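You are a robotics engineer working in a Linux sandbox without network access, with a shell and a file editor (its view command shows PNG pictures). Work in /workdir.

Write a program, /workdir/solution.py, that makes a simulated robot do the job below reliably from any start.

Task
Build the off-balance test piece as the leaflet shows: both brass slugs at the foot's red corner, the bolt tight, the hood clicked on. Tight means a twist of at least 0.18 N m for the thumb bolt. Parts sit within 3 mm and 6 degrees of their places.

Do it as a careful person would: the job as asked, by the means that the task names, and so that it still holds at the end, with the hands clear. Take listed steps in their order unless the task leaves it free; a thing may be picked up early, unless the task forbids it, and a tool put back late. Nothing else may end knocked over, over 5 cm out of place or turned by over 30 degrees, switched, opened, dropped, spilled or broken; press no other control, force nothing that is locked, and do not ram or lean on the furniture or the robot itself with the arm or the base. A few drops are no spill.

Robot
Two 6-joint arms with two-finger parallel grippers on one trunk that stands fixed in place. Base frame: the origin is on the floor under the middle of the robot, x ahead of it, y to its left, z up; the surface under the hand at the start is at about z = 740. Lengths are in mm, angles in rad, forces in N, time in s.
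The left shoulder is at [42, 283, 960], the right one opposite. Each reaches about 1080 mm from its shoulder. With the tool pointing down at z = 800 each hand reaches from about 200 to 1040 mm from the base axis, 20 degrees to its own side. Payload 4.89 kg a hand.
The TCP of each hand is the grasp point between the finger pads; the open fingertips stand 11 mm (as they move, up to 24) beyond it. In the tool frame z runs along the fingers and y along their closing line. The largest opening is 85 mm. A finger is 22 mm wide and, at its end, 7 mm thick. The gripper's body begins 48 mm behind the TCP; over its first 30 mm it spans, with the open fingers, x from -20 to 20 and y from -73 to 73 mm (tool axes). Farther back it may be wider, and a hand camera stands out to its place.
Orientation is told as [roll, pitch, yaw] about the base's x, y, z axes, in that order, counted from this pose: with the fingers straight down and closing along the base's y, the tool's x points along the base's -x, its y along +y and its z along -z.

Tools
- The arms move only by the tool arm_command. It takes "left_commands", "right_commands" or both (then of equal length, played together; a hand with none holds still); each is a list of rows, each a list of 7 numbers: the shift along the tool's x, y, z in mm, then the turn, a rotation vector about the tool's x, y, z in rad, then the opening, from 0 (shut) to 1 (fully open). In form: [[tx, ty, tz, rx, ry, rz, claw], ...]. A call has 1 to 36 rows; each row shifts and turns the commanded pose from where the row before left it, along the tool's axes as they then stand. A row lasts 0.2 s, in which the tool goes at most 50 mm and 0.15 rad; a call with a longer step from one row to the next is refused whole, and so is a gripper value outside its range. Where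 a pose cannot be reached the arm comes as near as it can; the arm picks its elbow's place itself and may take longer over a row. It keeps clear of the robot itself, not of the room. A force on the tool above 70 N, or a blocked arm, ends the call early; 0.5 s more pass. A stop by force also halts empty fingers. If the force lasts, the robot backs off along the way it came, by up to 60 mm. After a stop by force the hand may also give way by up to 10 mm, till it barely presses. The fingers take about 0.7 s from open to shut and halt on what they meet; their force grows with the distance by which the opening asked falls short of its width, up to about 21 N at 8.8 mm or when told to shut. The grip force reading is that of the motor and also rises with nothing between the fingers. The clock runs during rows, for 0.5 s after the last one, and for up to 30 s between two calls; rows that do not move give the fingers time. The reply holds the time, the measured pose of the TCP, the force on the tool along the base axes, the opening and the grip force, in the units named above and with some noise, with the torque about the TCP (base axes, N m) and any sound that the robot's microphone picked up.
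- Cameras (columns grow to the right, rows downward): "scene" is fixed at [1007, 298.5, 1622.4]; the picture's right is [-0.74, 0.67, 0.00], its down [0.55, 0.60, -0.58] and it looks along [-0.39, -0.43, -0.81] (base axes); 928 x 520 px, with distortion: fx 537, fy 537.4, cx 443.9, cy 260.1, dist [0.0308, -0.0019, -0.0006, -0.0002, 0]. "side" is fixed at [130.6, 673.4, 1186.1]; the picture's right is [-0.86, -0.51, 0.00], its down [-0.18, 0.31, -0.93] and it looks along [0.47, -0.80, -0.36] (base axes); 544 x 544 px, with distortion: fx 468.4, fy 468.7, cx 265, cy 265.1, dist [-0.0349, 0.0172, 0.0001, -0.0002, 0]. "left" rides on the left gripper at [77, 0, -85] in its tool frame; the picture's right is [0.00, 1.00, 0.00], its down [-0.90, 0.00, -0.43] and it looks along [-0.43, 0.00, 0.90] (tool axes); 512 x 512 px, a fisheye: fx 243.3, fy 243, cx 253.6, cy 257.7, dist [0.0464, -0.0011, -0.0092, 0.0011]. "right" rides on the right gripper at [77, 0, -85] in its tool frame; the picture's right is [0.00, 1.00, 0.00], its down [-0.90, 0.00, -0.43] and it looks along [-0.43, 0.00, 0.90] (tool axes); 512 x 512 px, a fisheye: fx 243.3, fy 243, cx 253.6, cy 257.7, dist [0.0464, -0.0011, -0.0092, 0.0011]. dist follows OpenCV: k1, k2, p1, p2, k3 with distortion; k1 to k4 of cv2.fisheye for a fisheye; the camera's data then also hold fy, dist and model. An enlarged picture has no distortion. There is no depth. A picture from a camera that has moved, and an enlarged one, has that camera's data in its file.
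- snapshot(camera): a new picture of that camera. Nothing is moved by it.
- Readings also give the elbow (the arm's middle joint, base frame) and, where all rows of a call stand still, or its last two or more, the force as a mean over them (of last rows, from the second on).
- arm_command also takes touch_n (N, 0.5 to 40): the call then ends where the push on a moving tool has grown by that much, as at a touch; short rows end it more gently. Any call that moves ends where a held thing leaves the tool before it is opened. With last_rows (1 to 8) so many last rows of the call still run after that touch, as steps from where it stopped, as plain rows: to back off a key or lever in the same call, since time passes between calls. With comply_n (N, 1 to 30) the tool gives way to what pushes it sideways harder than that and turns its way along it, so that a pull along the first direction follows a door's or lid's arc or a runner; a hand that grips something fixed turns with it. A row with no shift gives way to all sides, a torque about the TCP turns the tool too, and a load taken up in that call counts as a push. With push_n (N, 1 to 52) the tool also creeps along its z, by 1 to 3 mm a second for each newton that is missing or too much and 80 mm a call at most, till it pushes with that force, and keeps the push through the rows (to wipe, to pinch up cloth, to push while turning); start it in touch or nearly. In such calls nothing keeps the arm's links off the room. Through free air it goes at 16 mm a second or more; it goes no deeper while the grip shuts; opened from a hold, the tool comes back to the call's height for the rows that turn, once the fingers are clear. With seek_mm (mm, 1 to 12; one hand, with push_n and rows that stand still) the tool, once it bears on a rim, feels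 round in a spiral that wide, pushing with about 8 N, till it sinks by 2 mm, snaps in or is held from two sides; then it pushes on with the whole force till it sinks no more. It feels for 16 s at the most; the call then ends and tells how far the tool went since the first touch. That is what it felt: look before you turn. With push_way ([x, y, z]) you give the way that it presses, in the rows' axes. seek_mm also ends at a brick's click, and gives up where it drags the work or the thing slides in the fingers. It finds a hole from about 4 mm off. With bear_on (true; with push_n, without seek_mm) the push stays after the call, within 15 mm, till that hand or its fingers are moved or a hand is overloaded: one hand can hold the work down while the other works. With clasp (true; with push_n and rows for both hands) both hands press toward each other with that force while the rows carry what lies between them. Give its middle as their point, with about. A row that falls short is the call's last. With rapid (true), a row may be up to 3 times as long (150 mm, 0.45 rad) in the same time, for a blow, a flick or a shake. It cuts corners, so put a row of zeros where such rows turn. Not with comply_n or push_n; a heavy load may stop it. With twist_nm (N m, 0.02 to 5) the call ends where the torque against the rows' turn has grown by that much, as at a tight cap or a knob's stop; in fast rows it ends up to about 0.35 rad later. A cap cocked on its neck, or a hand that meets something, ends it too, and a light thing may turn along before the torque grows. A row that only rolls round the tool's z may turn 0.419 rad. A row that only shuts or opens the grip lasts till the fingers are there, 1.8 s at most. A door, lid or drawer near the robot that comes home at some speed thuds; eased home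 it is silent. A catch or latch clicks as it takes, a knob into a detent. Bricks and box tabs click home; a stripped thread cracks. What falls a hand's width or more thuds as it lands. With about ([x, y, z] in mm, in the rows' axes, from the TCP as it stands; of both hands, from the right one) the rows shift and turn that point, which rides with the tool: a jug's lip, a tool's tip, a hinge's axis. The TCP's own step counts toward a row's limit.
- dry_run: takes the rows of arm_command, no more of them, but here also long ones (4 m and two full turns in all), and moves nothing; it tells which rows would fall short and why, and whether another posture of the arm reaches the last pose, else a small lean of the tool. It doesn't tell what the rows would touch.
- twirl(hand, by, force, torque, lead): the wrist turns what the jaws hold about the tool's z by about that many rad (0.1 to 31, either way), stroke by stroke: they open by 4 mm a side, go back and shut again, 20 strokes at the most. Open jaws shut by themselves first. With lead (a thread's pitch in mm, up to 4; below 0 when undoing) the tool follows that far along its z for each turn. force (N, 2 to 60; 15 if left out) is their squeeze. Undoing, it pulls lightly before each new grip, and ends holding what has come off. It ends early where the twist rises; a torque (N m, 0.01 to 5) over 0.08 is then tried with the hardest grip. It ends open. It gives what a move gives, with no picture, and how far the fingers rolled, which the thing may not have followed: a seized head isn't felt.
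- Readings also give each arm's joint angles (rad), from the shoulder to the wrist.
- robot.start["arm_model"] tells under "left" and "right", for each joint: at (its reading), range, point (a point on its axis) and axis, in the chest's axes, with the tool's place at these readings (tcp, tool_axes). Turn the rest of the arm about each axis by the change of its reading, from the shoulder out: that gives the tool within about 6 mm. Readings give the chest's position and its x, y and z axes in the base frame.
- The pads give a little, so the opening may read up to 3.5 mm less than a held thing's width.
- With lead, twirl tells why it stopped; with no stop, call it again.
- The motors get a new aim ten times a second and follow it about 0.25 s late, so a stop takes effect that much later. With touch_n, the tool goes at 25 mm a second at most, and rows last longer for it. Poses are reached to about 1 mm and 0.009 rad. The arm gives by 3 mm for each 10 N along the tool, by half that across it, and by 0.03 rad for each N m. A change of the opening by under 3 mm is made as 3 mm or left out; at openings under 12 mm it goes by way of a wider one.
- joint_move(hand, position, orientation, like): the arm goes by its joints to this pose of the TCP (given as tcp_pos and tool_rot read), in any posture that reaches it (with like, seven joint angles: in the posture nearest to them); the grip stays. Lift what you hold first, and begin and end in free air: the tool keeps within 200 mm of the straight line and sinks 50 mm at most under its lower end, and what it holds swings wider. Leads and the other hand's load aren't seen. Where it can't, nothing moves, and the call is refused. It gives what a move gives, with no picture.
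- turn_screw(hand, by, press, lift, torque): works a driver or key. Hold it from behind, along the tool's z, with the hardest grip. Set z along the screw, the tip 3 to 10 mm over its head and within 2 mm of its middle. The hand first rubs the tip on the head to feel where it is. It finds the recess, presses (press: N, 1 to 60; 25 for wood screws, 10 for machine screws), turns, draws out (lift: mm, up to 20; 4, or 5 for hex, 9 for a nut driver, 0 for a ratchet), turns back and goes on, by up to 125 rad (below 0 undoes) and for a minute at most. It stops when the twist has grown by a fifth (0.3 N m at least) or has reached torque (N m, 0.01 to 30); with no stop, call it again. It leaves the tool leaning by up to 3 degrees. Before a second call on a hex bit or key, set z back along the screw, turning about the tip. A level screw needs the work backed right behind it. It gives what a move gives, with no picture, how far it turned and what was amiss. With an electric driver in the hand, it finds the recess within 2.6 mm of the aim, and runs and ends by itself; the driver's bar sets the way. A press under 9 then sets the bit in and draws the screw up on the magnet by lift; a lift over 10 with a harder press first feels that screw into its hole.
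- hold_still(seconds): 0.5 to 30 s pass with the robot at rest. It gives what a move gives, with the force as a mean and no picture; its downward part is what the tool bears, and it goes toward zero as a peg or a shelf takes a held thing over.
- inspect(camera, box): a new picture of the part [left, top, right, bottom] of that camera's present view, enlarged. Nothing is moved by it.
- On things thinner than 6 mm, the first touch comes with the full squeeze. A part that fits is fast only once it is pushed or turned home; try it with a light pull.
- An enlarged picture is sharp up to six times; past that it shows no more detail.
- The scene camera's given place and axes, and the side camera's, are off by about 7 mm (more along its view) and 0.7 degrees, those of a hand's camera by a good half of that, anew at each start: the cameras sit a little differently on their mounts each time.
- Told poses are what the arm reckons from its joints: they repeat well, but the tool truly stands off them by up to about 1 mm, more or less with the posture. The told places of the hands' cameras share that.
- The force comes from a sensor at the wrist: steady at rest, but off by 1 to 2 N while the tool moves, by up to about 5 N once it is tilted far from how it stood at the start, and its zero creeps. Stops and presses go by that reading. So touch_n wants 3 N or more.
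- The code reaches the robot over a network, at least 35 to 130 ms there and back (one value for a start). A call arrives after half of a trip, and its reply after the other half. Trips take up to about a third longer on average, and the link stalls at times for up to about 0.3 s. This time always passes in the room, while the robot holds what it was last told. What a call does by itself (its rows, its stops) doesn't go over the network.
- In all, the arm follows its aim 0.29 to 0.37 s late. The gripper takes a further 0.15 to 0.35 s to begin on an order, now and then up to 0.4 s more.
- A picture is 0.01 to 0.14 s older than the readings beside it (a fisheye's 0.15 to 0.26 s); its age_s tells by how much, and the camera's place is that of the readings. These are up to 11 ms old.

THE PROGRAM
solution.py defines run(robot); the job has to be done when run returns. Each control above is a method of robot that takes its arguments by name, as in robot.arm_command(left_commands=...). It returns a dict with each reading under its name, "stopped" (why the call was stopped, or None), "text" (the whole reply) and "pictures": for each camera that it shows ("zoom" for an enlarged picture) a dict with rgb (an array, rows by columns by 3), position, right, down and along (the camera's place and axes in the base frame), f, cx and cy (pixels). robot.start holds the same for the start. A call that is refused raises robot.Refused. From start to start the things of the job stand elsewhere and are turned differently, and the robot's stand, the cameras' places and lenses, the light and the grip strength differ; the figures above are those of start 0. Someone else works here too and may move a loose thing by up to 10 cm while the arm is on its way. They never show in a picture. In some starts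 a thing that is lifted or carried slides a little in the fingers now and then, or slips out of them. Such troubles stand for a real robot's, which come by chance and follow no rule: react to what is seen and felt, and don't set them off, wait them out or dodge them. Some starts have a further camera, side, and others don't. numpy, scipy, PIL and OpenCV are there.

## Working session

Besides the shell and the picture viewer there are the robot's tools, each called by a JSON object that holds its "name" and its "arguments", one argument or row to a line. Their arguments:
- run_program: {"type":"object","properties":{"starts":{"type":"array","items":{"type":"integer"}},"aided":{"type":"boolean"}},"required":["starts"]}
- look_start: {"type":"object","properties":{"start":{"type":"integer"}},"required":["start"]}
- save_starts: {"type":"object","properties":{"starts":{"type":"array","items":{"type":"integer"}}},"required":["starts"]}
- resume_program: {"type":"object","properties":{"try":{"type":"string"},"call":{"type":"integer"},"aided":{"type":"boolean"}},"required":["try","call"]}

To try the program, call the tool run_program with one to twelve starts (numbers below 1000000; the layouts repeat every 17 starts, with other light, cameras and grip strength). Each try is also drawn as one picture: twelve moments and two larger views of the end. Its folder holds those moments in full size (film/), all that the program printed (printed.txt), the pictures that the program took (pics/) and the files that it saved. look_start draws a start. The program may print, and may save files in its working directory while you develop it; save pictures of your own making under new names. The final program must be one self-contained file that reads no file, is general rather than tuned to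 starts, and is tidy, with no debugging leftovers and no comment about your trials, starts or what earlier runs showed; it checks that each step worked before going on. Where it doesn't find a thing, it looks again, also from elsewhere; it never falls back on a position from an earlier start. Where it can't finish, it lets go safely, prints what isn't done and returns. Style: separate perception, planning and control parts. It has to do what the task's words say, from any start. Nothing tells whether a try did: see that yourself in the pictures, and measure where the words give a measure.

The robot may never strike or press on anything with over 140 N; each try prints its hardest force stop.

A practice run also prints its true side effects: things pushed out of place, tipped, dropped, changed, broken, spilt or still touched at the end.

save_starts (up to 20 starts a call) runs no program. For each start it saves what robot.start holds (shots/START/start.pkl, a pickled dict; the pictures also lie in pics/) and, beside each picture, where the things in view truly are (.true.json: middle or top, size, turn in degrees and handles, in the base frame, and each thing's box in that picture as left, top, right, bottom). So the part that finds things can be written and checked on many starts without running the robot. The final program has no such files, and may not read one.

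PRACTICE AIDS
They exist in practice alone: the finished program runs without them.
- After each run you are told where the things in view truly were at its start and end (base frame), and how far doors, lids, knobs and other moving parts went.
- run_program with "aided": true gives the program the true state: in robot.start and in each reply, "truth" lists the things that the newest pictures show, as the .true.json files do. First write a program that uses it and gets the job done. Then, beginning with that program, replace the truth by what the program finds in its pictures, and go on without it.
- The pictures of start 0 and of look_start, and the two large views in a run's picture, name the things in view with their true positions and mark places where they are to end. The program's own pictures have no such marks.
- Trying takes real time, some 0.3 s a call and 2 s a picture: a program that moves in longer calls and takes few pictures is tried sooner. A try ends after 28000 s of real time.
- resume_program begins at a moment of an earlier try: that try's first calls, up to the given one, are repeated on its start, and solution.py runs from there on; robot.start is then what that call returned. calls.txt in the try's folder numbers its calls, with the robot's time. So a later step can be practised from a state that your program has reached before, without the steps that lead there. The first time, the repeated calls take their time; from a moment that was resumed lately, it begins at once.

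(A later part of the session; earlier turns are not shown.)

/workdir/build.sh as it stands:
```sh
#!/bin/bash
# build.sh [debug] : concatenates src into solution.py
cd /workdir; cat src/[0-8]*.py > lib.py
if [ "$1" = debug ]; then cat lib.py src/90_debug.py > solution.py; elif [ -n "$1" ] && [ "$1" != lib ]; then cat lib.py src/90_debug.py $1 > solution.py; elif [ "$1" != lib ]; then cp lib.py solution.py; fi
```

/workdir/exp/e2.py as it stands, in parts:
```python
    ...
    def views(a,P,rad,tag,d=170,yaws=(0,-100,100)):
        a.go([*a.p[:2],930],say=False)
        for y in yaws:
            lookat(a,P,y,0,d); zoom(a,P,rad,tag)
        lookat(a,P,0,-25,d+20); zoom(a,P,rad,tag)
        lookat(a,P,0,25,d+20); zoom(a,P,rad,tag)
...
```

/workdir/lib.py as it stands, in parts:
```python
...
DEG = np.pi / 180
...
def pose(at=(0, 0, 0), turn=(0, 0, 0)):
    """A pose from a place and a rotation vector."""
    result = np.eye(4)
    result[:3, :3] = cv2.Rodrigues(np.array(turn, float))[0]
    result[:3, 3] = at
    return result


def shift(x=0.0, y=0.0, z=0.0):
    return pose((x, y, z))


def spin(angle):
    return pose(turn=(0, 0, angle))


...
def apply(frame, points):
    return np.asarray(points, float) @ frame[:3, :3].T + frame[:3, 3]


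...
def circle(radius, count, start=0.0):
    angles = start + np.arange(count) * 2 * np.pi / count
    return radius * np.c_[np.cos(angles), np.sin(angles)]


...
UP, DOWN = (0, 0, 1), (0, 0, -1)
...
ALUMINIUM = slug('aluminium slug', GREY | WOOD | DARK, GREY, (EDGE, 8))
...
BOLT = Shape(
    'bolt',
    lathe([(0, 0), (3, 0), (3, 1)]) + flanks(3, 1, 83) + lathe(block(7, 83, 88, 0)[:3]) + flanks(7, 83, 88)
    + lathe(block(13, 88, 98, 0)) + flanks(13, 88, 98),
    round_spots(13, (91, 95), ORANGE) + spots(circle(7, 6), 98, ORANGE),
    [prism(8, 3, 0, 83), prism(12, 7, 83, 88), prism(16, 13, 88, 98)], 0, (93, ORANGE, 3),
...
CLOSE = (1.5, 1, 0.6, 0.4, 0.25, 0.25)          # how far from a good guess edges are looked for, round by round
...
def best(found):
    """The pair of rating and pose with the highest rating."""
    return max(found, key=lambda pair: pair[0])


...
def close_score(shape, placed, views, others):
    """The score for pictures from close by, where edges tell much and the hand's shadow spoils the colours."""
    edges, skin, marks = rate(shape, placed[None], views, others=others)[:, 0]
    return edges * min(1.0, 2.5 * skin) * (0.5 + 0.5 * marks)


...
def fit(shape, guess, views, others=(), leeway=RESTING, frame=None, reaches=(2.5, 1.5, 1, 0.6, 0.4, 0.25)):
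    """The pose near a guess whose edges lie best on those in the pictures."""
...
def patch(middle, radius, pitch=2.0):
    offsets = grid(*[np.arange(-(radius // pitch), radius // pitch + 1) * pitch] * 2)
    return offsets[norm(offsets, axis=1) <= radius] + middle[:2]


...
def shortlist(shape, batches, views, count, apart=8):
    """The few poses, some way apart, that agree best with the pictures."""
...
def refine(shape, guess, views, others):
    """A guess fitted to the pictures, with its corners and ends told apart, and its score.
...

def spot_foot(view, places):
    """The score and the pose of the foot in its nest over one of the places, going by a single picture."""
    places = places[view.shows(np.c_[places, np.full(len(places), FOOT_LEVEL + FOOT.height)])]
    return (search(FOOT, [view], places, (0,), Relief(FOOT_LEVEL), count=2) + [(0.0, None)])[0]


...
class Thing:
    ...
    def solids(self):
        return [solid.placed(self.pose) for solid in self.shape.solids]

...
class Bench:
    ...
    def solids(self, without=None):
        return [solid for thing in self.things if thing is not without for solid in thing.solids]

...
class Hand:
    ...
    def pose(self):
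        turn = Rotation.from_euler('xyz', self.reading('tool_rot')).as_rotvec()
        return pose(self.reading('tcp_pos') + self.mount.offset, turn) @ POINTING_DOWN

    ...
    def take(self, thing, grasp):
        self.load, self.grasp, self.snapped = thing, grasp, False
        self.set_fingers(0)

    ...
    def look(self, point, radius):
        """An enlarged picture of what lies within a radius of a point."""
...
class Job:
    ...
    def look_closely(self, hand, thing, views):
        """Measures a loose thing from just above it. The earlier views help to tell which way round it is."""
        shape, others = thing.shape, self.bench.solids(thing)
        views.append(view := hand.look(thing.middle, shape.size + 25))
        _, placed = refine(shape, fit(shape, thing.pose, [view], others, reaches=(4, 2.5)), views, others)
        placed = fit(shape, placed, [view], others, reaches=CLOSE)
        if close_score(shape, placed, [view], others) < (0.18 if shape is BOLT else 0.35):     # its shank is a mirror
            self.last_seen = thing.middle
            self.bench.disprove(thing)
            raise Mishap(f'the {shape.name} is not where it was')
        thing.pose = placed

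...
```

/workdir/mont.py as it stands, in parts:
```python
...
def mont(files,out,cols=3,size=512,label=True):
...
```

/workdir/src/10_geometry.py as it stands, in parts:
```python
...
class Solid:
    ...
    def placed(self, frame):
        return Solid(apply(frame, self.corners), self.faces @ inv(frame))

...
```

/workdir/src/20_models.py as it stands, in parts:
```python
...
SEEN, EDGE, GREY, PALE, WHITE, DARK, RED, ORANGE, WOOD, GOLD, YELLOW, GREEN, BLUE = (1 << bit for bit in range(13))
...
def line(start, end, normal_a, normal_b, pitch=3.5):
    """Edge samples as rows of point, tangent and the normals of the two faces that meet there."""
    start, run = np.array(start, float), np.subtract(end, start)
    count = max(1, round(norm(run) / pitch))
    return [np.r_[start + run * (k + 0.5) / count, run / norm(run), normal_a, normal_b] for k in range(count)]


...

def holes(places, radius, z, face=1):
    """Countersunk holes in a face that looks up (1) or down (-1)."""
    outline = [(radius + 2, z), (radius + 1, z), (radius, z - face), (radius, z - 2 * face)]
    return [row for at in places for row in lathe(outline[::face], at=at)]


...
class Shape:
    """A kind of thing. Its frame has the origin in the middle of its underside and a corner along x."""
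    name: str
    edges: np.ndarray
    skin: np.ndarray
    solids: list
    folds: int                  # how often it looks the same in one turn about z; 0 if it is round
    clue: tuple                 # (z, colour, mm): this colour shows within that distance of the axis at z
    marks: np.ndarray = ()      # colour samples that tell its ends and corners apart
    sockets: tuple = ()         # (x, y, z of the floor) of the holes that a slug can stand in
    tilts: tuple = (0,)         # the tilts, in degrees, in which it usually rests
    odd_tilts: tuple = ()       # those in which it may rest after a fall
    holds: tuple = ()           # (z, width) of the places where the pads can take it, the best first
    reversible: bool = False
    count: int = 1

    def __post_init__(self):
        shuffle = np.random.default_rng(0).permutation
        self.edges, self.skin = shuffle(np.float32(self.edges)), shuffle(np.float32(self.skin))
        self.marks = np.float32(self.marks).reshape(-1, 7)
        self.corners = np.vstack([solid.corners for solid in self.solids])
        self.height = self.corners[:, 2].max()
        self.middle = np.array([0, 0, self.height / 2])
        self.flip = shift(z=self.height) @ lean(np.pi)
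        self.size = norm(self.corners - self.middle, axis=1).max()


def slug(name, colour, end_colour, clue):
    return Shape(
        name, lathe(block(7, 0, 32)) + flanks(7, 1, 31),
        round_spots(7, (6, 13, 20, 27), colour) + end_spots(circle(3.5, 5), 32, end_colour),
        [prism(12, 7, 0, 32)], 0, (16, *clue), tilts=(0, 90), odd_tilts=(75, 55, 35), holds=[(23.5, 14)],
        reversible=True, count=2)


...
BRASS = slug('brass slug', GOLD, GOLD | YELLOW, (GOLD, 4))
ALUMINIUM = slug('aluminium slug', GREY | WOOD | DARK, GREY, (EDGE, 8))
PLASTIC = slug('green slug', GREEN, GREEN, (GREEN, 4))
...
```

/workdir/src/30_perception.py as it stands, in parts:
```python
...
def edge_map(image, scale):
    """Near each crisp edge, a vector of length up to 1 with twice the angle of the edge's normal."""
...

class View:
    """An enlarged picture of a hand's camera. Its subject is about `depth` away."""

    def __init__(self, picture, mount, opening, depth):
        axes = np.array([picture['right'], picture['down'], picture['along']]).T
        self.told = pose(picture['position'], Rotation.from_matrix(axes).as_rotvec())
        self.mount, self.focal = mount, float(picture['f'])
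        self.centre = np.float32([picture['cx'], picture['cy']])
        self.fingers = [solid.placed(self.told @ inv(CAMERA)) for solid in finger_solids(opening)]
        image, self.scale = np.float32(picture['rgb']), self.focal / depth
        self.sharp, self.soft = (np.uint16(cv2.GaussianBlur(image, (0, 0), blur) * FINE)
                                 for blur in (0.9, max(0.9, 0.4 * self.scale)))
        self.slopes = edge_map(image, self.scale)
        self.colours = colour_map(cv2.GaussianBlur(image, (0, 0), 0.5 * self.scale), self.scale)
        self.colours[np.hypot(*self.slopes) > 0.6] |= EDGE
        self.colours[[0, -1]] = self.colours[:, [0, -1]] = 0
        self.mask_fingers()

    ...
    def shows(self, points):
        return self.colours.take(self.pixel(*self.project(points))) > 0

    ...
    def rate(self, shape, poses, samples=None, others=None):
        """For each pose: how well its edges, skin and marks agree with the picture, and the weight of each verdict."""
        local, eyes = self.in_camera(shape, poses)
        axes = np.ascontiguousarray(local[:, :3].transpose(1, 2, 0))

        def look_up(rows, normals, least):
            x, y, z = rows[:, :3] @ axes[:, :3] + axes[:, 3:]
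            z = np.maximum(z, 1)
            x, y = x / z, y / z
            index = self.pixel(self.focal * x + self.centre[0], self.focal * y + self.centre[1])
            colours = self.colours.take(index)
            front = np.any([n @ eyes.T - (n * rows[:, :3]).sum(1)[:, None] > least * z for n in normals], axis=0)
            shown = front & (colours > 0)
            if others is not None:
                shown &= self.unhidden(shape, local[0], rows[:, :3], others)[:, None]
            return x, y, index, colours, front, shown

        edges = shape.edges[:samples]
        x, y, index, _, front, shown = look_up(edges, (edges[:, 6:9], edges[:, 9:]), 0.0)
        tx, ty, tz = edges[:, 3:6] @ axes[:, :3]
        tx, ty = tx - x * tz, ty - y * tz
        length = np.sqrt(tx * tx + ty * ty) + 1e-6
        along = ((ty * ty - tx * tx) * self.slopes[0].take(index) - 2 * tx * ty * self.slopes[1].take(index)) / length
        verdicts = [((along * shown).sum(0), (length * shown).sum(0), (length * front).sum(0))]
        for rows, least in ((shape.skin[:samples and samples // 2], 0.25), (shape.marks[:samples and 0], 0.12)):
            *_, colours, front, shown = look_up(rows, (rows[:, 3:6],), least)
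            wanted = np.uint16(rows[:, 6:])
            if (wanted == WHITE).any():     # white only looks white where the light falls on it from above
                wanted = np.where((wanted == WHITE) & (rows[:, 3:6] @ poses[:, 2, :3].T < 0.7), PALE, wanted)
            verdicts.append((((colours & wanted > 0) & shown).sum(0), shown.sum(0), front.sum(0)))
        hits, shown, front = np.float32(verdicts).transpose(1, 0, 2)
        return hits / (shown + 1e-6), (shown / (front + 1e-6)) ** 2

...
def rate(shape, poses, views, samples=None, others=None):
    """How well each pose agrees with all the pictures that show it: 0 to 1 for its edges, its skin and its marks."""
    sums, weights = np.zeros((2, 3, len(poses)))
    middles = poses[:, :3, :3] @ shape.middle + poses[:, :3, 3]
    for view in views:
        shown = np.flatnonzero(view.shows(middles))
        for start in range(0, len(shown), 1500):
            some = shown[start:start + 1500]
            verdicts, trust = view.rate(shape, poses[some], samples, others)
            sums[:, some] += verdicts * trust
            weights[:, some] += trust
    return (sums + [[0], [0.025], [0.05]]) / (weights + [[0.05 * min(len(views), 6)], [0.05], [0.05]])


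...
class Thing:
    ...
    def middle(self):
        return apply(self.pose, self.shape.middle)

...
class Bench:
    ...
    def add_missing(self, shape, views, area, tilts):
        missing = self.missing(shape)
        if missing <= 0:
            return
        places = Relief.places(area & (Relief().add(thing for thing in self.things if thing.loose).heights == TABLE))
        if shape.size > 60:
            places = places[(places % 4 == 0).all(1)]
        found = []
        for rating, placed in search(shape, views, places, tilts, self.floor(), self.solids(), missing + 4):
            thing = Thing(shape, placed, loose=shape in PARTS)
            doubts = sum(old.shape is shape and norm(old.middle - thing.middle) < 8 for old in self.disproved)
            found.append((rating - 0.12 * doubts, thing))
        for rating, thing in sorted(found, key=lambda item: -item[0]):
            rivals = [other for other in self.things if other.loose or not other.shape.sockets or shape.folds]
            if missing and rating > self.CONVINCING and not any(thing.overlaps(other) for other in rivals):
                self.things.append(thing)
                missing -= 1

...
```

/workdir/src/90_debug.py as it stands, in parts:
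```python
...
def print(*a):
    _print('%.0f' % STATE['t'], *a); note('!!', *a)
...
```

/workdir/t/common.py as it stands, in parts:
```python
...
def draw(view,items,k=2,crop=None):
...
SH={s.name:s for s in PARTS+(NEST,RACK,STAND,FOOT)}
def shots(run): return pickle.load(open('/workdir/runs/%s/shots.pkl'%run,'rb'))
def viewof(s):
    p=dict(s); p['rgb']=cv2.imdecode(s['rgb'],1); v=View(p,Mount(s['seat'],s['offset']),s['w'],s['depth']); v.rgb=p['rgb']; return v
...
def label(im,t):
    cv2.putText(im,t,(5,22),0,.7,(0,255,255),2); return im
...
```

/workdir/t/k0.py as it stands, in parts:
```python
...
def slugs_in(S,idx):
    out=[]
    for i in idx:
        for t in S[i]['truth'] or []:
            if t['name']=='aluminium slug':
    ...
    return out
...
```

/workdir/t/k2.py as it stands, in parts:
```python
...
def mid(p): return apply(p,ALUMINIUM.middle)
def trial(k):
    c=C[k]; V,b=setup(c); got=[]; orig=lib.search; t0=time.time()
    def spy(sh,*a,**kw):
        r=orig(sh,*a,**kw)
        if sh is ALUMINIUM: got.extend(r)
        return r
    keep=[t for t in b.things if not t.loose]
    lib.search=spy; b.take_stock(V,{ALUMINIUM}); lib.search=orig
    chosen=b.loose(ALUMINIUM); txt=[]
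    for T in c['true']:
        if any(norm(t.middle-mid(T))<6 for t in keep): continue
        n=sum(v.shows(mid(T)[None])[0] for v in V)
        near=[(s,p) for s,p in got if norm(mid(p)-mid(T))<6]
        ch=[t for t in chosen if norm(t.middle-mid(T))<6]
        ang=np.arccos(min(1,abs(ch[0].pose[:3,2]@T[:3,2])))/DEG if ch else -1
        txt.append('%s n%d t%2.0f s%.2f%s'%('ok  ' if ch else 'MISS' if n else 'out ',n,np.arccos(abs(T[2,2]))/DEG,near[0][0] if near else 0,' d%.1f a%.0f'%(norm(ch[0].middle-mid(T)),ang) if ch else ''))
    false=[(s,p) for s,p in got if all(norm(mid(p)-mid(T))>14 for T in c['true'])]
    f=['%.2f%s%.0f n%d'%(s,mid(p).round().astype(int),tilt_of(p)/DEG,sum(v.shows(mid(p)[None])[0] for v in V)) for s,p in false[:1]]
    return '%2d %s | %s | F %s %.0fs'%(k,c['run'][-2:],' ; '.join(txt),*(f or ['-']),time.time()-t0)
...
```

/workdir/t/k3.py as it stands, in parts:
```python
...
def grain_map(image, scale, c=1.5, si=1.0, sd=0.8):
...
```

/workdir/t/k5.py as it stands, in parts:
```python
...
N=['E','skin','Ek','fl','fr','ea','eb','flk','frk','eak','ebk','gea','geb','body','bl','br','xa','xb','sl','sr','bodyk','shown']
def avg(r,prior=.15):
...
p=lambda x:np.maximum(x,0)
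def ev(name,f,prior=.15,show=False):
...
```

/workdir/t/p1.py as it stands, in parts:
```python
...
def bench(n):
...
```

```bash
cd /workdir && cat > t/k6.py <<'E'
from k5 import *
for f in ['E*skin*p(body)**2','E*skin*p(body)**3','E*skin*p(2*body-1)','E*skin*np.clip(3*body-1.4,0,1.5)','np.sqrt(p(E))*skin*p(body)**2','E*skin*p(body)**2*np.sqrt(p(mn(ea,eb)))','(ea+eb+fl+fr)/4*skin*p(body)**2','(2*ea+2*eb+fl+fr)/6*skin*p(body)**2','E*skin*np.sqrt(p(bl)*p(br))*p(body)']:
    for pr in (.15,.3): ev('',f,pr)
ev('','E*skin*p(body)**2',.15,True)
B=[]
for r in R:
    d=avg(r,0.001)
    for m,a,n,fixed in r['true']:
        if n and abs(a[2])<.1:
            dist=norm(r['m']-m,axis=1)+20*(1-abs(r['ax']@a)); j=dist.argmin(); B.append([d[k][j] for k in N[:-1]])
for k,row in zip(N,np.percentile(B,(0,5,25,50),axis=0).T): print(k,row,end='; ')
E
python t/k6.py; cat t/a3.py
```

```text
E*skin*p(body)**2                                                      lose  1/78  <1.25:  3  true [0.12 0.18 0.24] false [0.11 0.16 0.18] err [1. 3. 5.] pr 0.15
E*skin*p(body)**2                                                      lose  1/78  <1.25:  1  true [0.1  0.14 0.19] false [0.08 0.11 0.12] err [1. 3. 5.] pr 0.3
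E*skin*p(body)**3                                                      lose  0/78  <1.25:  2  true [0.1  0.14 0.21] false [0.09 0.12 0.14] err [1.  3.  4.5] pr 0.15
E*skin*p(body)**3                                                      lose  1/78  <1.25:  1  true [0.07 0.11 0.16] false [0.06 0.08 0.09] err [1.  3.  4.5] pr 0.3
E*skin*p(2*body-1)                                                     lose  0/78  <1.25:  2  true [0.11 0.17 0.23] false [0.1  0.15 0.17] err [1.  3.  4.5] pr 0.15
E*skin*p(2*body-1)                                                     lose  1/78  <1.25:  1  true [0.08 0.13 0.19] false [0.07 0.1  0.11] err [1.  3.  4.5] pr 0.3
E*skin*np.clip(3*body-1.4,0,1.5)                                       lose  1/78  <1.25:  2  true [0.19 0.28 0.38] false [0.18 0.24 0.28] err [1.  3.  4.5] pr 0.15
E*skin*np.clip(3*body-1.4,0,1.5)                                       lose  1/78  <1.25:  1  true [0.14 0.22 0.31] false [0.12 0.16 0.18] err [1.  3.  4.5] pr 0.3
np.sqrt(p(E))*skin*p(body)**2                                          lose  0/78  <1.25:  5  true [0.27 0.33 0.41] false [0.25 0.29 0.31] err [1.  2.9 4.5] pr 0.15
np.sqrt(p(E))*skin*p(body)**2                                          lose  1/78  <1.25:  3  true [0.18 0.27 0.34] false [0.19 0.24 0.25] err [1.  2.9 4.5] pr 0.3
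E*skin*p(body)**2*np.sqrt(p(mn(ea,eb)))                                lose  1/78  <1.25:  1  true [0.01 0.05 0.11] false [0.02 0.05 0.06] err [1.  3.  6.7] pr 0.15
E*skin*p(body)**2*np.sqrt(p(mn(ea,eb)))                                lose  1/78  <1.25:  1  true [0.   0.04 0.08] false [0.01 0.03 0.03] err [1.  3.  6.7] pr 0.3
(ea+eb+fl+fr)/4*skin*p(body)**2                                        lose  1/78  <1.25:  8  true [0.12 0.17 0.25] false [0.12 0.2  0.22] err [1.  3.  4.5] pr 0.15
(ea+eb+fl+fr)/4*skin*p(body)**2                                        lose  1/78  <1.25:  1  true [0.08 0.14 0.2 ] false [0.09 0.12 0.12] err [1.  3.  4.5] pr 0.3
(2*ea+2*eb+fl+fr)/6*skin*p(body)**2                                    lose  3/78  <1.25:  7  true [0.1  0.14 0.22] false [0.09 0.19 0.22] err [1.  2.9 4.5] pr 0.15
(2*ea+2*eb+fl+fr)/6*skin*p(body)**2                                    lose  1/78  <1.25:  2  true [0.06 0.12 0.18] false [0.06 0.1  0.12] err [1.  2.9 4.5] pr 0.3
E*skin*np.sqrt(p(bl)*p(br))*p(body)                                    lose  1/78  <1.25:  4  true [0.11 0.17 0.24] false [0.12 0.17 0.2 ] err [1.  2.8 4.5] pr 0.15
E*skin*np.sqrt(p(bl)*p(br))*p(body)                                    lose  2/78  <1.25:  2  true [0.09 0.14 0.19] false [0.09 0.11 0.14] err [1.  2.8 4.5] pr 0.3
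33 true 0.12 n3 [679. 137. 747.] d3.2 false 0.11 [888.   132.   747.25] n1.0
49 true 0.17 n3 [512.  59. 747.] d2.2 false 0.18 [822.   -28.   747.25] n1.0
53 true 0.21 n3 [ 803. -250.  747.] d1.0 false 0.18 [ 556.   -104.    753.25] n1.0
E*skin*p(body)**2                                                      lose  1/78  <1.25:  3  true [0.12 0.18 0.24] false [0.11 0.16 0.18] err [1. 3. 5.] pr 0.15
E [-0.12  0.14  0.26  0.3 ]; skin [0.86 0.9  0.97 1.  ]; Ek [-0.04  0.13  0.24  0.3 ]; fl [-0.21  0.07  0.19  0.36]; fr [-0.35  0.08  0.32  0.49]; ea [-0.5   0.03  0.13  0.21]; eb [-0.14  0.    0.17  0.24]; flk [-0.14  0.05  0.18  0.33]; frk [-0.06  0.08  0.3   0.45]; eak [-0.5   0.02  0.12  0.18]; ebk [-0.07  0.    0.17  0.23]; gea [-0.87  0.01  0.16  0.32]; geb [-0.25 -0.02  0.2   0.28]; body [-0.68  0.74  0.89  0.93]; bl [-0.63  0.65  0.9   0.94]; br [-0.72  0.75  0.88  0.93]; xa [-0.92 -0.55 -0.33 -0.23]; xb [-0.84 -0.55 -0.32 -0.16]; sl [-0.45 -0.23  0.09  0.29]; sr [-0.46 -0.15  0.08  0.3 ]; bodyk [-0.33  0.61  0.88  0.93]; from common import *
import lib
rows={}; orig=lib.search; last={}
def spy(shape,*a,**k):
    t=time.time(); r=orig(shape,*a,**k); last[shape]=(r,time.time()-t); return r
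lib.search=spy
ims=[]; maps=[]
for d in RUNS[int(sys.argv[1]):int(sys.argv[2])]:
    S,M,V,f=loadcal(d); T=truths(S); V=[v for v in V if v.tag=='survey']; t0=time.time()
    b=Bench(); b.things=[Thing(NEST,search(NEST,V,patch(f[:3,3],1),(0,),Relief())[0][1],False),Thing(FOOT,f,False)]
    b.take_stock(V); dt=time.time()-t0
    for sh,t in T:
        if sh is not FOOT and not any(x.shape is sh and norm(x.middle-apply(t,sh.middle))<6 for x in b.things): print('MISSED',d[-2:],sh.name,t[:3,3])
    for sh in PARTS:
        for s,p in last[sh][0]:
            m=apply(p,sh.middle); e=min(norm(apply(t,sh.middle)-m) for k,t in T if k is sh)
            ok=not any(Thing(sh,p).overlaps(x) for x in b.things if x.shape is not sh and (x.loose or not x.shape.sockets or sh.folds))
            if e>14 and ok:
                rows.setdefault(sh.name+' false',[]).append((s,0))
                if s>.29 and len(ims)<24:
                    print('  false',d[-2:],sh.name,'%.2f'%s,m,'tilt %.0f'%(tilt_of(p)/DEG)); vs=([v for v in V if v.shows(m[None])[0]]*2)[:2]; ims+=[draw(v,[(sh,p)],3,(m,70)) for v in vs]
        for x in b.things:
            if x.shape is sh:
                tt=min((t for k,t in T if k is sh),key=lambda t:norm(apply(t,sh.middle)-x.middle))
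                if sh.folds and not sh.reversible and (tilt_of(x.pose)>.1 or abs(wrap(sh.folds*turn_of(inv(tt)@x.pose)[2]))/sh.folds>.1): print('  TURNED',d[-2:],sh.name)
                rows.setdefault(sh.name,[]).append((max(s for s,p in last[sh][0] if p is x.pose),norm(apply(tt,sh.middle)-x.middle)))
    h=b.skyline().heights; im=cv2.applyColorMap(np.uint8(((h-740)*2+(h>740)*40).clip(0,255)),cv2.COLORMAP_JET); im[(h<=740)&b.bare]=128; maps.append(im[::-1,::-1].copy())
    pickle.dump((b.bare,[(t.shape.name,t.pose,t.loose) for t in b.things]),open('t/bench%s.pkl'%d[-2:],'wb'))
print('time %.1f'%dt,{k.name[:6]:round(v[1],1) for k,v in last.items()})
for k,v in rows.items():
    v=np.array(v); print('%-22s n %3d score min %.2f med %.2f max %.2f  err med %.2f max %.2f'%(k,len(v),v[:,0].min(),np.median(v[:,0]),v[:,0].max(),np.median(v[:,1]),v[:,1].max()))
mont(maps,'pics/map%s.png'%sys.argv[1],3,600)
if ims: mont(ims,'pics/false%s.png'%sys.argv[1],8,210)
```

```bash
cd /workdir && rm -rf src_015 && cp -r src src_015 && python - <<'E'
import re
def sub(f,a,b):
    s=open(f).read(); assert s.count(a)==1,(f,a,s.count(a)); open(f,'w').write(s.replace(a,b))
M='src/20_models.py'; P='src/30_perception.py'
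sub(M,'''def holes(places''','''def streaks(radius, bottom, top):
    """Lines along a cylinder that is seen from its x side."""
    return [row for c, s in circle(1, 9)[[-1, 0, 1]]
            for row in line((radius * c, radius * s, bottom), (radius * c, radius * s, top), (c, s, 0), (c, s, 0), 4)]


def holes(places''')
sub(M,'''    sockets: tuple = ()  ''','''    sheen: np.ndarray = ()      # lines that the streaks of light on bare metal follow
    sockets: tuple = ()  ''')
sub(M,'''        self.marks = np.float32(self.marks).reshape(-1, 7)
''','''        self.marks, self.sheen = np.float32(self.marks).reshape(-1, 7), np.float32(self.sheen).reshape(-1, 12)
''')
sub(M,'''def slug(name, colour, end_colour, clue):''','''def slug(name, colour, end_colour, clue, **more):''')
sub(M,'''        reversible=True, count=2)''','''        reversible=True, count=2, **more)''')
sub(M,'''GREY, (EDGE, 8))''','''GREY, (EDGE, 8), sheen=streaks(7, 8, 24))''')
sub(P,'''class View:''','''def grain_map(image, scale):
    """Like the edge map, but for any shading, however soft."""
    soft = cv2.GaussianBlur(image, (0, 0), 0.8 * scale)
    dx, dy = (cv2.Sobel(soft, -1, *order, scale=scale / 8) for order in ((1, 0), (0, 1)))
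    xx, yy, xy = (cv2.GaussianBlur(product.mean(2), (0, 0), scale) for product in (dx * dx, dy * dy, dx * dy))
    return (xx - yy) / (xx + yy + 1.5), 2 * xy / (xx + yy + 1.5)


class View:''')
sub(P,'''        self.slopes = edge_map(image, self.scale)
''','''        self.slopes, self.grain = edge_map(image, self.scale), grain_map(image, self.scale)
''')
sub(P,'''        """For each pose: how well its edges, skin and marks agree with the picture, and the weight of each verdict."""''',
'''        """For each pose: how well its edges, sheen, skin and marks agree with the picture, and how much each tells."""''')
sub(P,'''        edges = shape.edges[:samples]
        x, y, index, _, front, shown = look_up(edges, (edges[:, 6:9], edges[:, 9:]), 0.0)
        tx, ty, tz = edges[:, 3:6] @ axes[:, :3]
        tx, ty = tx - x * tz, ty - y * tz
        length = np.sqrt(tx * tx + ty * ty) + 1e-6
        along = ((ty * ty - tx * tx) * self.slopes[0].take(index) - 2 * tx * ty * self.slopes[1].take(index)) / length
        verdicts = [((along * shown).sum(0), (length * shown).sum(0), (length * front).sum(0))]
''','''        verdicts = []
        for rows, least, (cos, sin) in ((shape.edges[:samples], 0, self.slopes), (shape.sheen, 0.35, self.grain)):
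            x, y, index, _, front, shown = look_up(rows, (rows[:, 6:9], rows[:, 9:]), least)
            tx, ty, tz = rows[:, 3:6] @ axes[:, :3]
            tx, ty = tx - x * tz, ty - y * tz
            length = np.sqrt(tx * tx + ty * ty) + 1e-6
            along = ((ty * ty - tx * tx) * cos.take(index) - 2 * tx * ty * sin.take(index)) / length
            verdicts.append(((along * shown).sum(0), (length * shown).sum(0), (length * front).sum(0)))
''')
sub(P,'''    """How well each pose agrees with all the pictures that show it: 0 to 1 for its edges, its skin and its marks."""
    sums, weights = np.zeros((2, 3, len(poses)))''','''    """How well each pose agrees with all the pictures that show it, in outline, skin and marks, each from 0 to 1."""
    sums, weights = np.zeros((2, 4, len(poses)))''')
sub(P,'''    return (sums + [[0], [0.025], [0.05]]) / (weights + [[0.05 * min(len(views), 6)], [0.05], [0.05]])
''','''    doubt = np.array([[0.05 * min(len(views), 6)], [0.2], [0.05], [0.05]])
    edges, sheen, skin, marks = (sums + doubt * [[0], [0.8], [0.5], [1]]) / (weights + doubt)
    return np.array([edges * np.maximum(3 * sheen - 1.4, 0), skin, marks])
''')
E
./build.sh lib; export OMP_NUM_THREADS=1 OPENBLAS_NUM_THREADS=1; time python t/k2.py
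```

```text
 0 64 | ok   n3 t90 s0.58 d0.8 a0 ; MISS n3 t 0 s0.00 | F 0.38[ 560 -186  755]55 n1 12s
 1 64 | MISS n3 t90 s0.38 ; ok   n3 t90 s0.57 d2.6 a1 | F 0.41[901 146 755]55 n1 13s
 2 64 | out  n0 t90 s0.00 ; ok   n3 t90 s0.51 d0.3 a1 | F 0.33[869 -64 755]55 n1 8s
 3 64 | ok   n1 t90 s0.45 d3.4 a1 ; ok   n3 t90 s0.45 d0.3 a0 | F 0.43[ 880 -253  757]35 n1 9s
 4 64 | ok   n3 t90 s0.29 d0.6 a0 ; ok   n3 t90 s0.51 d3.4 a1 | F 0.29[852 -79 755]55 n1 14s
 5 64 | ok   n3 t90 s0.43 d0.8 a0 ; ok   n3 t90 s0.57 d2.9 a1 | F 0.38[951 172 747]90 n1 9s
 6 64 | ok   n3 t90 s0.60 d0.7 a79 ; ok   n3 t90 s0.41 d0.8 a0 | F 0.37[ 869 -242  755]55 n1 13s
 7 65 | out  n0 t 0 s0.00 ; ok   n2 t90 s0.67 d1.0 a0 | F 0.34[993  46 755]55 n1 10s
 8 65 | ok   n3 t90 s0.65 d0.7 a0 ; ok   n1 t90 s0.53 d0.7 a0 | F 0.34[921 -61 755]55 n1 11s
 9 65 | ok   n3 t90 s0.70 d0.5 a1 ; ok   n3 t90 s0.66 d0.6 a1 | F 0.61[985 -27 751]75 n1 12s
10 65 | ok   n1 t90 s0.60 d0.9 a0 ; ok   n3 t90 s0.64 d0.6 a0 | F 0.36[986 -20 751]75 n1 12s
11 65 | ok   n1 t90 s0.66 d5.6 a0 ; ok   n3 t90 s0.59 d0.8 a0 | F 0.32[ 970 -123  747]90 n1 10s
12 65 | ok   n1 t90 s0.53 d1.2 a1 ; ok   n3 t90 s0.41 d0.4 a1 | F 0.39[987   6 751]75 n1 12s
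13 65 | ok   n1 t90 s0.57 d5.1 a1 ; MISS n3 t90 s0.39 | F 0.42[1015 -352  755]55 n1 11s
14 66 | ok   n3 t90 s0.55 d0.9 a0 ; MISS n3 t 0 s0.00 | F 0.40[918 172 757]35 n1 8s
15 66 | ok   n3 t90 s0.48 d0.7 a0 ; ok   n3 t90 s0.53 d4.3 a1 | F 0.31[ 668 -135  755]55 n1 8s
16 66 | ok   n3 t90 s0.65 d1.3 a1 ; ok   n3 t90 s0.52 d4.3 a1 | F 0.33[906 162 755]55 n1 9s
17 66 | MISS n3 t90 s0.39 ; ok   n3 t90 s0.61 d1.1 a1 | F 0.39[ 562 -189  755]55 n1 8s
18 66 | ok   n3 t90 s0.58 d0.9 a0 ; ok   n3 t90 s0.56 d1.3 a0 | F 0.35[892 149 751]75 n1 8s
19 66 | ok   n3 t90 s0.41 d4.4 a0 ; ok   n3 t90 s0.56 d0.5 a1 | F 0.28[ 568 -186  751]75 n1 11s
20 66 | ok   n3 t90 s0.54 d4.8 a1 ; ok   n3 t90 s0.52 d1.4 a1 | F 0.29[ 711 -160  800]55 n1 11s
21 67 | ok   n2 t90 s0.70 d1.0 a1 ; ok   n2 t90 s0.63 d1.3 a0 | F 0.31[1010   99  755]55 n1 6s
22 67 | ok   n2 t90 s0.58 d1.1 a2 ; ok   n2 t90 s0.68 d1.4 a0 | F 0.42[ 988 -179  755]55 n1 6s
23 67 | ok   n3 t90 s0.55 d3.9 a1 ; out  n0 t90 s0.00 | F 0.43[595  44 751]75 n1 5s
24 67 | ok   n3 t90 s0.75 d1.1 a1 ; ok   n1 t90 s0.58 d3.4 a1 | F 0.35[ 918 -110  755]55 n1 7s
25 67 | ok   n2 t90 s0.63 d1.1 a1 ; ok   n2 t90 s0.50 d1.1 a5 | F 0.35[996  72 751]75 n1 6s
26 67 | ok   n3 t90 s0.59 d1.0 a0 ; out  n0 t90 s0.00 | F 0.35[ 806 -263  799]55 n1 6s
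27 68 | out  n0 t 0 s0.00 ; ok   n3 t90 s0.67 d0.5 a0 | F 0.36[779 -99 799]55 n1 12s
28 68 | MISS n3 t 0 s0.00 ; ok   n3 t90 s0.73 d0.5 a0 | F 0.34[900 144 757]35 n1 12s
29 68 | ok   n2 t90 s0.72 d0.7 a0 ; ok   n2 t90 s0.70 d0.8 a0 | F 0.35[681  59 762]90 n2 8s
30 68 | ok   n2 t90 s0.73 d0.4 a0 ; ok   n2 t90 s0.69 d0.7 a0 | F 0.36[ 490 -178  751]75 n1 10s
31 68 | ok   n3 t90 s0.59 d0.4 a0 ; ok   n3 t90 s0.49 d0.6 a1 | F 0.39[791 -82 759]55 n1 12s
32 68 | ok   n3 t90 s0.49 d0.8 a2 ; ok   n3 t90 s0.55 d1.0 a0 | F 0.35[778 -95 795]35 n1 12s
33 68 | ok   n3 t90 s0.36 d4.1 a2 ; ok   n3 t90 s0.71 d0.4 a0 | F 0.33[768 -83 759]55 n1 13s
34 69 | MISS n3 t 0 s0.00 ; ok   n3 t90 s0.60 d3.9 a0 | F 0.39[903 144 751]75 n1 7s
35 69 | out  n0 t 0 s0.00 ; ok   n3 t90 s0.35 d3.9 a5 | F 0.30[890  -9 755]55 n1 10s
36 69 | MISS n2 t 0 s0.00 ; ok   n2 t90 s0.61 d3.4 a0 | F 0.44[ 931 -256  757]35 n1 6s
37 69 | ok   n1 t90 s0.58 d4.5 a15 ; ok   n3 t90 s0.48 d1.1 a3 | F 0.28[878  80 751]75 n1 10s
38 69 | ok   n3 t90 s0.42 d1.0 a1 ; out  n0 t90 s0.00 | F 0.30[ 734 -234  759]55 n1 9s
39 69 | ok   n3 t90 s0.41 d1.0 a1 ; out  n0 t90 s0.00 | F 0.33[ 469 -335  751]75 n1 8s
40 69 | ok   n1 t90 s0.63 d3.9 a3 ; ok   n3 t90 s0.50 d1.0 a2 | F 0.41[ 354 -248  755]55 n1 8s
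41 70 | ok   n3 t90 s0.46 d1.4 a0 ; MISS n3 t 0 s0.00 | F 0.44[387  94 755]55 n1 9s
42 70 | ok   n3 t76 s0.71 d1.7 a32 ; MISS n3 t 0 s0.00 | F 0.32[ 812 -278  751]75 n1 9s
43 70 | MISS n3 t76 s0.30 ; MISS n3 t 0 s0.00 | F 0.35[861  20 757]35 n1 12s
44 70 | ok   n3 t76 s0.51 d2.0 a32 ; ok   n3 t90 s0.60 d1.4 a1 | F 0.51[388  94 755]55 n1 9s
45 70 | ok   n3 t76 s0.48 d1.9 a32 ; ok   n3 t90 s0.57 d0.9 a1 | F 0.52[388  94 755]55 n1 9s
46 70 | ok   n3 t76 s0.56 d1.8 a32 ; ok   n3 t90 s0.61 d1.3 a0 | F 0.38[387  95 755]55 n1 11s
47 70 | ok   n3 t76 s0.39 d1.8 a32 ; ok   n3 t90 s0.57 d1.4 a0 | F 0.51[406 113 755]55 n1 10s
48 71 | ok   n3 t90 s0.45 d1.1 a0 ; out  n0 t 0 s0.00 | F 0.28[740   6 755]55 n1 7s
49 71 | ok   n3 t90 s0.33 d0.7 a1 ; out  n0 t 0 s0.00 | F 0.37[ 814 -134  747]90 n1 9s
50 71 | ok   n2 t90 s0.57 d1.2 a0 ; ok   n2 t90 s0.62 d1.0 a1 | F 0.32[608 145 767]35 n1 8s
51 71 | ok   n3 t90 s0.53 d1.0 a0 ; out  n0 t90 s0.00 | F 0.37[440 589 755]55 n1 5s
52 71 | ok   n3 t90 s0.42 d0.3 a0 ; ok   n3 t90 s0.46 d1.0 a0 | F 0.37[ 816 -137  747]90 n1 10s
53 71 | MISS n1 t90 s0.40 ; ok   n3 t90 s0.45 d4.4 a2 | F 0.45[ 562 -107  757]75 n1 6s
54 71 | ok   n3 t90 s0.38 d1.6 a5 ; ok   n3 t72 s0.56 d0.9 a17 | F 0.35[ 459 -276  755]55 n1 11s
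55 58 | ok   n3 t90 s0.46 d4.7 a1 ; MISS n1 t 0 s0.30 | F 0.35[ 447 -240  751]75 n1 9s
56 59 | MISS n1 t 0 s0.29 ; ok   n3 t90 s0.68 d0.5 a0 | F 0.36[362 128 755]55 n1 7s
57 59 | ok   n3 t90 s0.53 d0.3 a0 ; ok   n1 t90 s0.66 d2.0 a2 | F 0.36[719 166 751]75 n1 7s
58 60 | ok   n3 t90 s0.40 d3.8 a3 ; MISS n3 t 0 s0.00 | F 0.38[832 146 751]75 n1 7s
real	4m50.022s
user	9m20.310s
sys	0m6.041s
```

```bash
cd /workdir && cat > t/sub.py <<'E'
def sub(f,a,b):
    f={'M':'src/20_models.py','P':'src/30_perception.py','L':'src/40_planning.py','C':'src/50_control.py','J':'src/60_job.py','D':'src/90_debug.py','G':'src/10_geometry.py'}.get(f,f)
    s=open(f).read(); assert s.count(a)==1,(f,a,s.count(a)); open(f,'w').write(s.replace(a,b))
E
PYTHONPATH=t python - <<'E'
from sub import sub
sub('P','''    doubt = np.array([[0.05''','''    standing = abs(poses[:, 2, 2]) > 0.9
    sums[1, standing] = weights[1, standing] = 0      # the light from above leaves no streaks on upright sides
    doubt = np.array([[0.05''')
sub('P','''            doubts = sum(old.shape is shape and norm(old.middle - thing.middle) < 8 for old in self.disproved)
            found.append((rating - 0.12 * doubts, thing))
''','''            doubts = (sum(old.shape is shape and norm(old.middle - thing.middle) < 12 for old in self.disproved)
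                      + (sum(view.shows(thing.middle[None])[0] for view in views) < 2)
                      + (0.15 < abs(placed[2, 2]) < 0.99))
            found.append((rating - 0.1 * doubts, thing))
''')
E
./build.sh lib; python - <<'E'
import re
s=open('/workdir/t/k2.py').read()
s=s.replace("    false=[(s,p)","    got=sorted([(s-.1*(sum(v.shows(mid(p)[None])[0] for v in V)<2)-.1*(.15<abs(p[2,2])<.99),p) for s,p in got],key=lambda x:-x[0])\n    false=[(s,p)")
open('/workdir/t/k2.py','w').write(s)
E
export OMP_NUM_THREADS=1 OPENBLAS_NUM_THREADS=1; time python t/k2.py > t/k2.out; grep MISS t/k2.out; grep -o "F 0\.[0-9]*.*" t/k2.out | sort -r | head -14
```

```text
43 70 | MISS n3 t76 s0.30 ; ok   n3 t 0 s0.55 d1.3 a0 | F 0.20[882  23 747]90 n1 12s
53 71 | MISS n1 t90 s0.40 ; ok   n3 t90 s0.45 d4.4 a2 | F 0.33[ 561 -104  753]90 n1 5s
F 0.41[985 -27 751]75 n1 12s
F 0.35[681  59 762]90 n2 9s
F 0.34[780 125 747]90 n3 13s
F 0.33[ 561 -104  753]90 n1 5s
F 0.32[388  94 755]55 n1 9s
F 0.31[485 606 756]0 n1 4s
F 0.31[406 113 755]55 n1 10s
F 0.31[388  94 755]55 n1 9s
F 0.31[ 730 -154  761]90 n2 10s
F 0.30[631   1 761]90 n3 8s
F 0.30[580 -47 762]90 n2 6s
F 0.30[ 631 -104  762]90 n3 10s
F 0.29[642  94 768]0 n2 6s
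F 0.29[ 584 -198  751]75 n2 13s
real	4m48.953s
user	9m19.076s
sys	0m5.140s
```

```bash
cd /workdir && cat > t/k7.py <<'E'
# close looks at lying alu slugs
from k0 import *
def close(s,guess):
    v=viewof(s); th=[Thing(SH[n],p,l) for n,p,l in s['things']]
    me=min((t for t in th if t.shape is ALUMINIUM),key=lambda t:norm(t.middle-apply(guess,ALUMINIUM.middle)))
    o=[x for t in th if t is not me for x in t.solids]
    if hasattr(lib,'pinpoint'): return v,o,lib.pinpoint(Thing(ALUMINIUM,guess),[v],o)
    _,p=refine(ALUMINIUM,fit(ALUMINIUM,guess,[v],o,reaches=(4,2.5)),[v],o); p=fit(ALUMINIUM,p,[v],o,reaches=CLOSE)
    return v,o,p
if __name__=='__main__':
  ims=[]; rng=np.random.default_rng(0); allr=[]
  for run in ['016_start%d'%k for k in range(64,72)]:
    S=shots(run)
    for i,s in enumerate(S):
        if s['tag']!='look_closely': continue
        T=slugs_in(S,[i]); 
        if not T: print(run,i,'no truth'); continue
        aim=apply(s['tool'],(0,0,65)); T=min(T,key=lambda t:norm(apply(t,ALUMINIUM.middle)-aim))
        if abs(T[2,2])>.1: continue
        out=[]
        for d in (0,-4.5,4.5):
            side=np.cross(UP,T[:3,2]); g=shift(*(d*side+rng.normal()*T[:3,2]))@T@pose(turn=(rng.normal()*.04,0,0))
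            v,o,p=close(s,g); e=apply(p,ALUMINIUM.middle)-apply(T,ALUMINIUM.middle)
            out.append((close_score(ALUMINIUM,p,[v],o),e@side,e@T[:3,2],np.arccos(min(1,abs(p[:3,2]@T[:3,2])))/DEG))
            if d==0: ims.append(label(draw(v,[(ALUMINIUM,p)],1,(apply(p,ALUMINIUM.middle),300)),'%s:%d'%(run[-2:],i)))
        out=np.array(out); allr.append(out)
        if out[:,0].min()<.35 or abs(out[:,1:3]).max()>1.5 or out[:,3].max()>4: print(run[-2:],i,*out.round(2))
  allr=np.array(allr); print(len(allr),'score',np.percentile(allr[...,0],(0,5,25,50)),'side',np.percentile(abs(allr[...,1]),(50,90,100)),'along',np.percentile(abs(allr[...,2]),(50,90,100)),'ang',np.percentile(allr[...,3],(50,90,100)))
  mont(ims[:32],'pics/m.png',8,200)
E
python t/k7.py
```

```text
64 30 [ 0.63  0.16 -0.27  0.28] [ 0.19 -1.93 -0.21 11.9 ] [ 0.26  2.27 -0.59 11.12]
64 34 [0.61 0.04 0.39 0.39] [ 0.19 -3.43  0.5   7.35] [0.61 0.04 0.39 0.39]
64 38 [ 0.55 -0.89 -0.    0.17] [ 0.55 -0.89 -0.01  0.17] [ 0.09  4.85 -0.86  0.17]
64 42 [ 0.61  0.13 -0.29  0.05] [ 0.23 -5.17  0.37  1.23] [ 0.19  4.97 -0.63  0.68]
64 46 [ 0.47 -0.5  -0.21  0.32] [ 0.27 -4.54  0.02  4.95] [ 0.34  1.07 -0.35  7.14]
65 28 [ 0.58 -0.09  0.28  0.03] [ 0.24 -7.37 -0.08  3.6 ] [ 0.56  2.35 -0.01  1.02]
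65 32 [ 0.53  0.61 -0.46  0.02] [ 0.5   0.22 -0.33  4.29] [ 0.53  0.61 -0.46  0.01]
66 30 [ 0.67 -0.31 -0.39  0.06] [ 0.31 -2.36 -0.4  11.85] [ 0.21  4.19 -0.36  0.29]
66 34 [0.58 0.88 1.04 0.01] [ 0.06 -4.21  0.86  0.06] [0.58 0.88 1.05 0.  ]
66 42 [ 0.57 -0.52  1.17  0.41] [ 0.57 -0.52  1.17  0.42] [0.4  0.47 0.78 6.53]
66 46 [ 0.36  0.72 -0.13  0.  ] [ 0.04 -6.49 -0.77  0.52] [ 0.33  4.2  -0.11  0.42]
67 25 [ 0.   -0.4  -1.28  1.44] [ 0.   -5.33  0.56  2.97] [ 0.    3.42 -0.79  3.87]
67 28 [ 0.74  0.04 -0.56  0.26] [ 0.53 -4.43 -0.65  0.02] [ 0.45  5.85 -0.44  0.77]
67 32 [ 0.68 -1.75 -0.84  3.31] [ 0.68 -1.8  -0.83  3.15] [ 0.21  5.43 -0.22  3.46]
67 39 [0.34 0.69 0.44 0.11] [0.34 0.69 0.44 0.12] [0.34 0.69 0.44 0.11]
68 33 [ 0.6   0.06 -0.46  0.06] [ 0.11 -5.07 -1.34  2.07] [ 0.6   0.06 -0.46  0.06]
68 40 [ 0.65 -0.28  0.77  0.42] [ 0.67 -2.18  0.54  1.26] [0.21 6.07 1.14 5.17]
68 44 [ 0.36 -0.26 -1.12  0.11] [ 0.07 -4.96 -0.55  2.14] [ 0.46  1.98 -1.67  0.98]
69 37 [0.56 0.98 0.28 0.19] [ 0.31 -3.92 -0.12  1.19] [0.56 0.98 0.27 0.18]
69 41 [0.59 0.81 0.55 0.34] [ 0.35 -6.02  0.84  0.03] [0.43 5.18 1.15 6.5 ]
69 45 [ 0.62 -0.39 -0.24  0.66] [ 0.62 -0.39 -0.24  0.66] [ 0.28  4.54 -0.55  0.21]
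70 26 [ 0.6   0.88 -0.53  0.71] [ 0.33 -2.98 -0.82  1.37] [ 0.18  3.74 -0.48 16.04]
70 38 [ 0.62  0.35 -0.56  0.15] [ 0.27 -3.84  0.14  5.67] [ 0.62  0.34 -0.56  0.15]
70 42 [ 0.66 -0.61 -0.39  0.08] [ 0.65 -0.61 -0.4   0.08] [ 0.07  5.5  -1.15  0.22]
70 46 [ 0.54 -0.42  0.15  0.4 ] [ 0.23 -4.08  0.75  2.07] [0.22 2.99 0.35 5.82]
71 26 [ 0.54  0.62 -0.72  0.25] [ 0.11 -5.61 -0.76  0.14] [ 0.41  2.27 -0.98  6.45]
71 33 [ 0.77  0.33 -0.39  0.44] [ 0.49 -5.19 -0.58  1.26] [ 0.38  6.18 -0.37  0.12]
71 37 [ 0.47 -0.73  0.08  0.26] [ 0.47 -0.73  0.07  0.26] [0.35 3.94 0.35 0.39]
71 45 [ 0.42  1.19 -0.23  0.27] [ 0.12 -5.86 -0.04  2.78] [ 0.42  1.19 -0.23  0.21]
36 score [0.   0.07 0.31 0.47] side [0.84 5.23 7.37] along [0.46 1.13 1.67] ang [ 0.43  5.32 16.04]
```

```bash
cd /workdir && PYTHONPATH=t python - <<'E'
from sub import sub
sub('P','''def spot_foot(view''','''def pinpoint(shape, guess, views, others):
    """The close score and the pose of a part that the last picture shows near a guess.

    The earlier pictures help to tell which way round it is."""
    middle, found = pose(apply(guess, shape.middle)), []
    nudges = np.array([middle @ shift(x, y) @ spin(turn / shape.size) for x, y in patch(np.zeros(2), 9, 1.5)
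                       for turn in (0, -1.5, 1.5, -3, 3)]) @ inv(middle) @ guess
    for start in [fit(shape, guess, views[-1:], others, reaches=(4, 2.5))] + shortlist(shape, [nudges], views[-1:], 3, 2):
        placed = fit(shape, refine(shape, start, views, others)[1], views[-1:], others, reaches=CLOSE)
        found.append((close_score(shape, placed, views[-1:], others), placed))
    return best(found)


def spot_foot(view''')
sub('J','''        """Measures a loose thing from just above it. The earlier views help to tell which way round it is."""
        shape, others = thing.shape, self.bench.solids(thing)
        views.append(view := hand.look(thing.middle, shape.size + 25))
        _, placed = refine(shape, fit(shape, thing.pose, [view], others, reaches=(4, 2.5)), views, others)
        placed = fit(shape, placed, [view], others, reaches=CLOSE)
        if close_score(shape, placed, [view], others) < (0.18 if shape is BOLT else 0.35):     # its shank is a mirror
''','''        """Measures a loose thing from just above it, and adds that picture to the views."""
        shape = thing.shape
        views.append(hand.look(thing.middle, shape.size + 25))
        rating, placed = pinpoint(shape, thing.pose, views, self.bench.solids(thing))
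        if rating < (0.18 if shape is BOLT else 0.35):      # its shank is a mirror
''')
sub('t/k7.py','lib.pinpoint(Thing(ALUMINIUM,guess),[v],o)','lib.pinpoint(ALUMINIUM,guess,[v],o)[1]')
E
./build.sh lib; time python t/k7.py
```

```text
67 25 [ 0.   -0.4  -1.28  1.44] [ 0.   -5.33  0.56  2.97] [ 0.    3.42 -0.79  3.87]
67 32 [ 0.7  -1.9  -0.94  2.74] [ 0.69 -1.79 -0.83  3.19] [ 0.71 -1.91 -0.94  2.69]
67 39 [0.34 0.69 0.44 0.11] [0.34 0.69 0.44 0.11] [0.34 0.69 0.44 0.11]
68 40 [ 0.67 -2.18  0.67  1.26] [ 0.7  -2.14  0.61  0.38] [ 0.67 -2.18  0.61  1.26]
68 44 [ 0.5   0.98 -1.07  3.02] [ 0.47  0.62 -1.1   4.09] [ 0.48  0.66 -1.12  3.95]
36 score [0.   0.35 0.52 0.59] side [0.52 1.19 5.33] along [0.44 1.04 1.28] ang [0.29 1.26 4.09]
real	0m27.361s
user	0m27.033s
sys	0m0.575s
```

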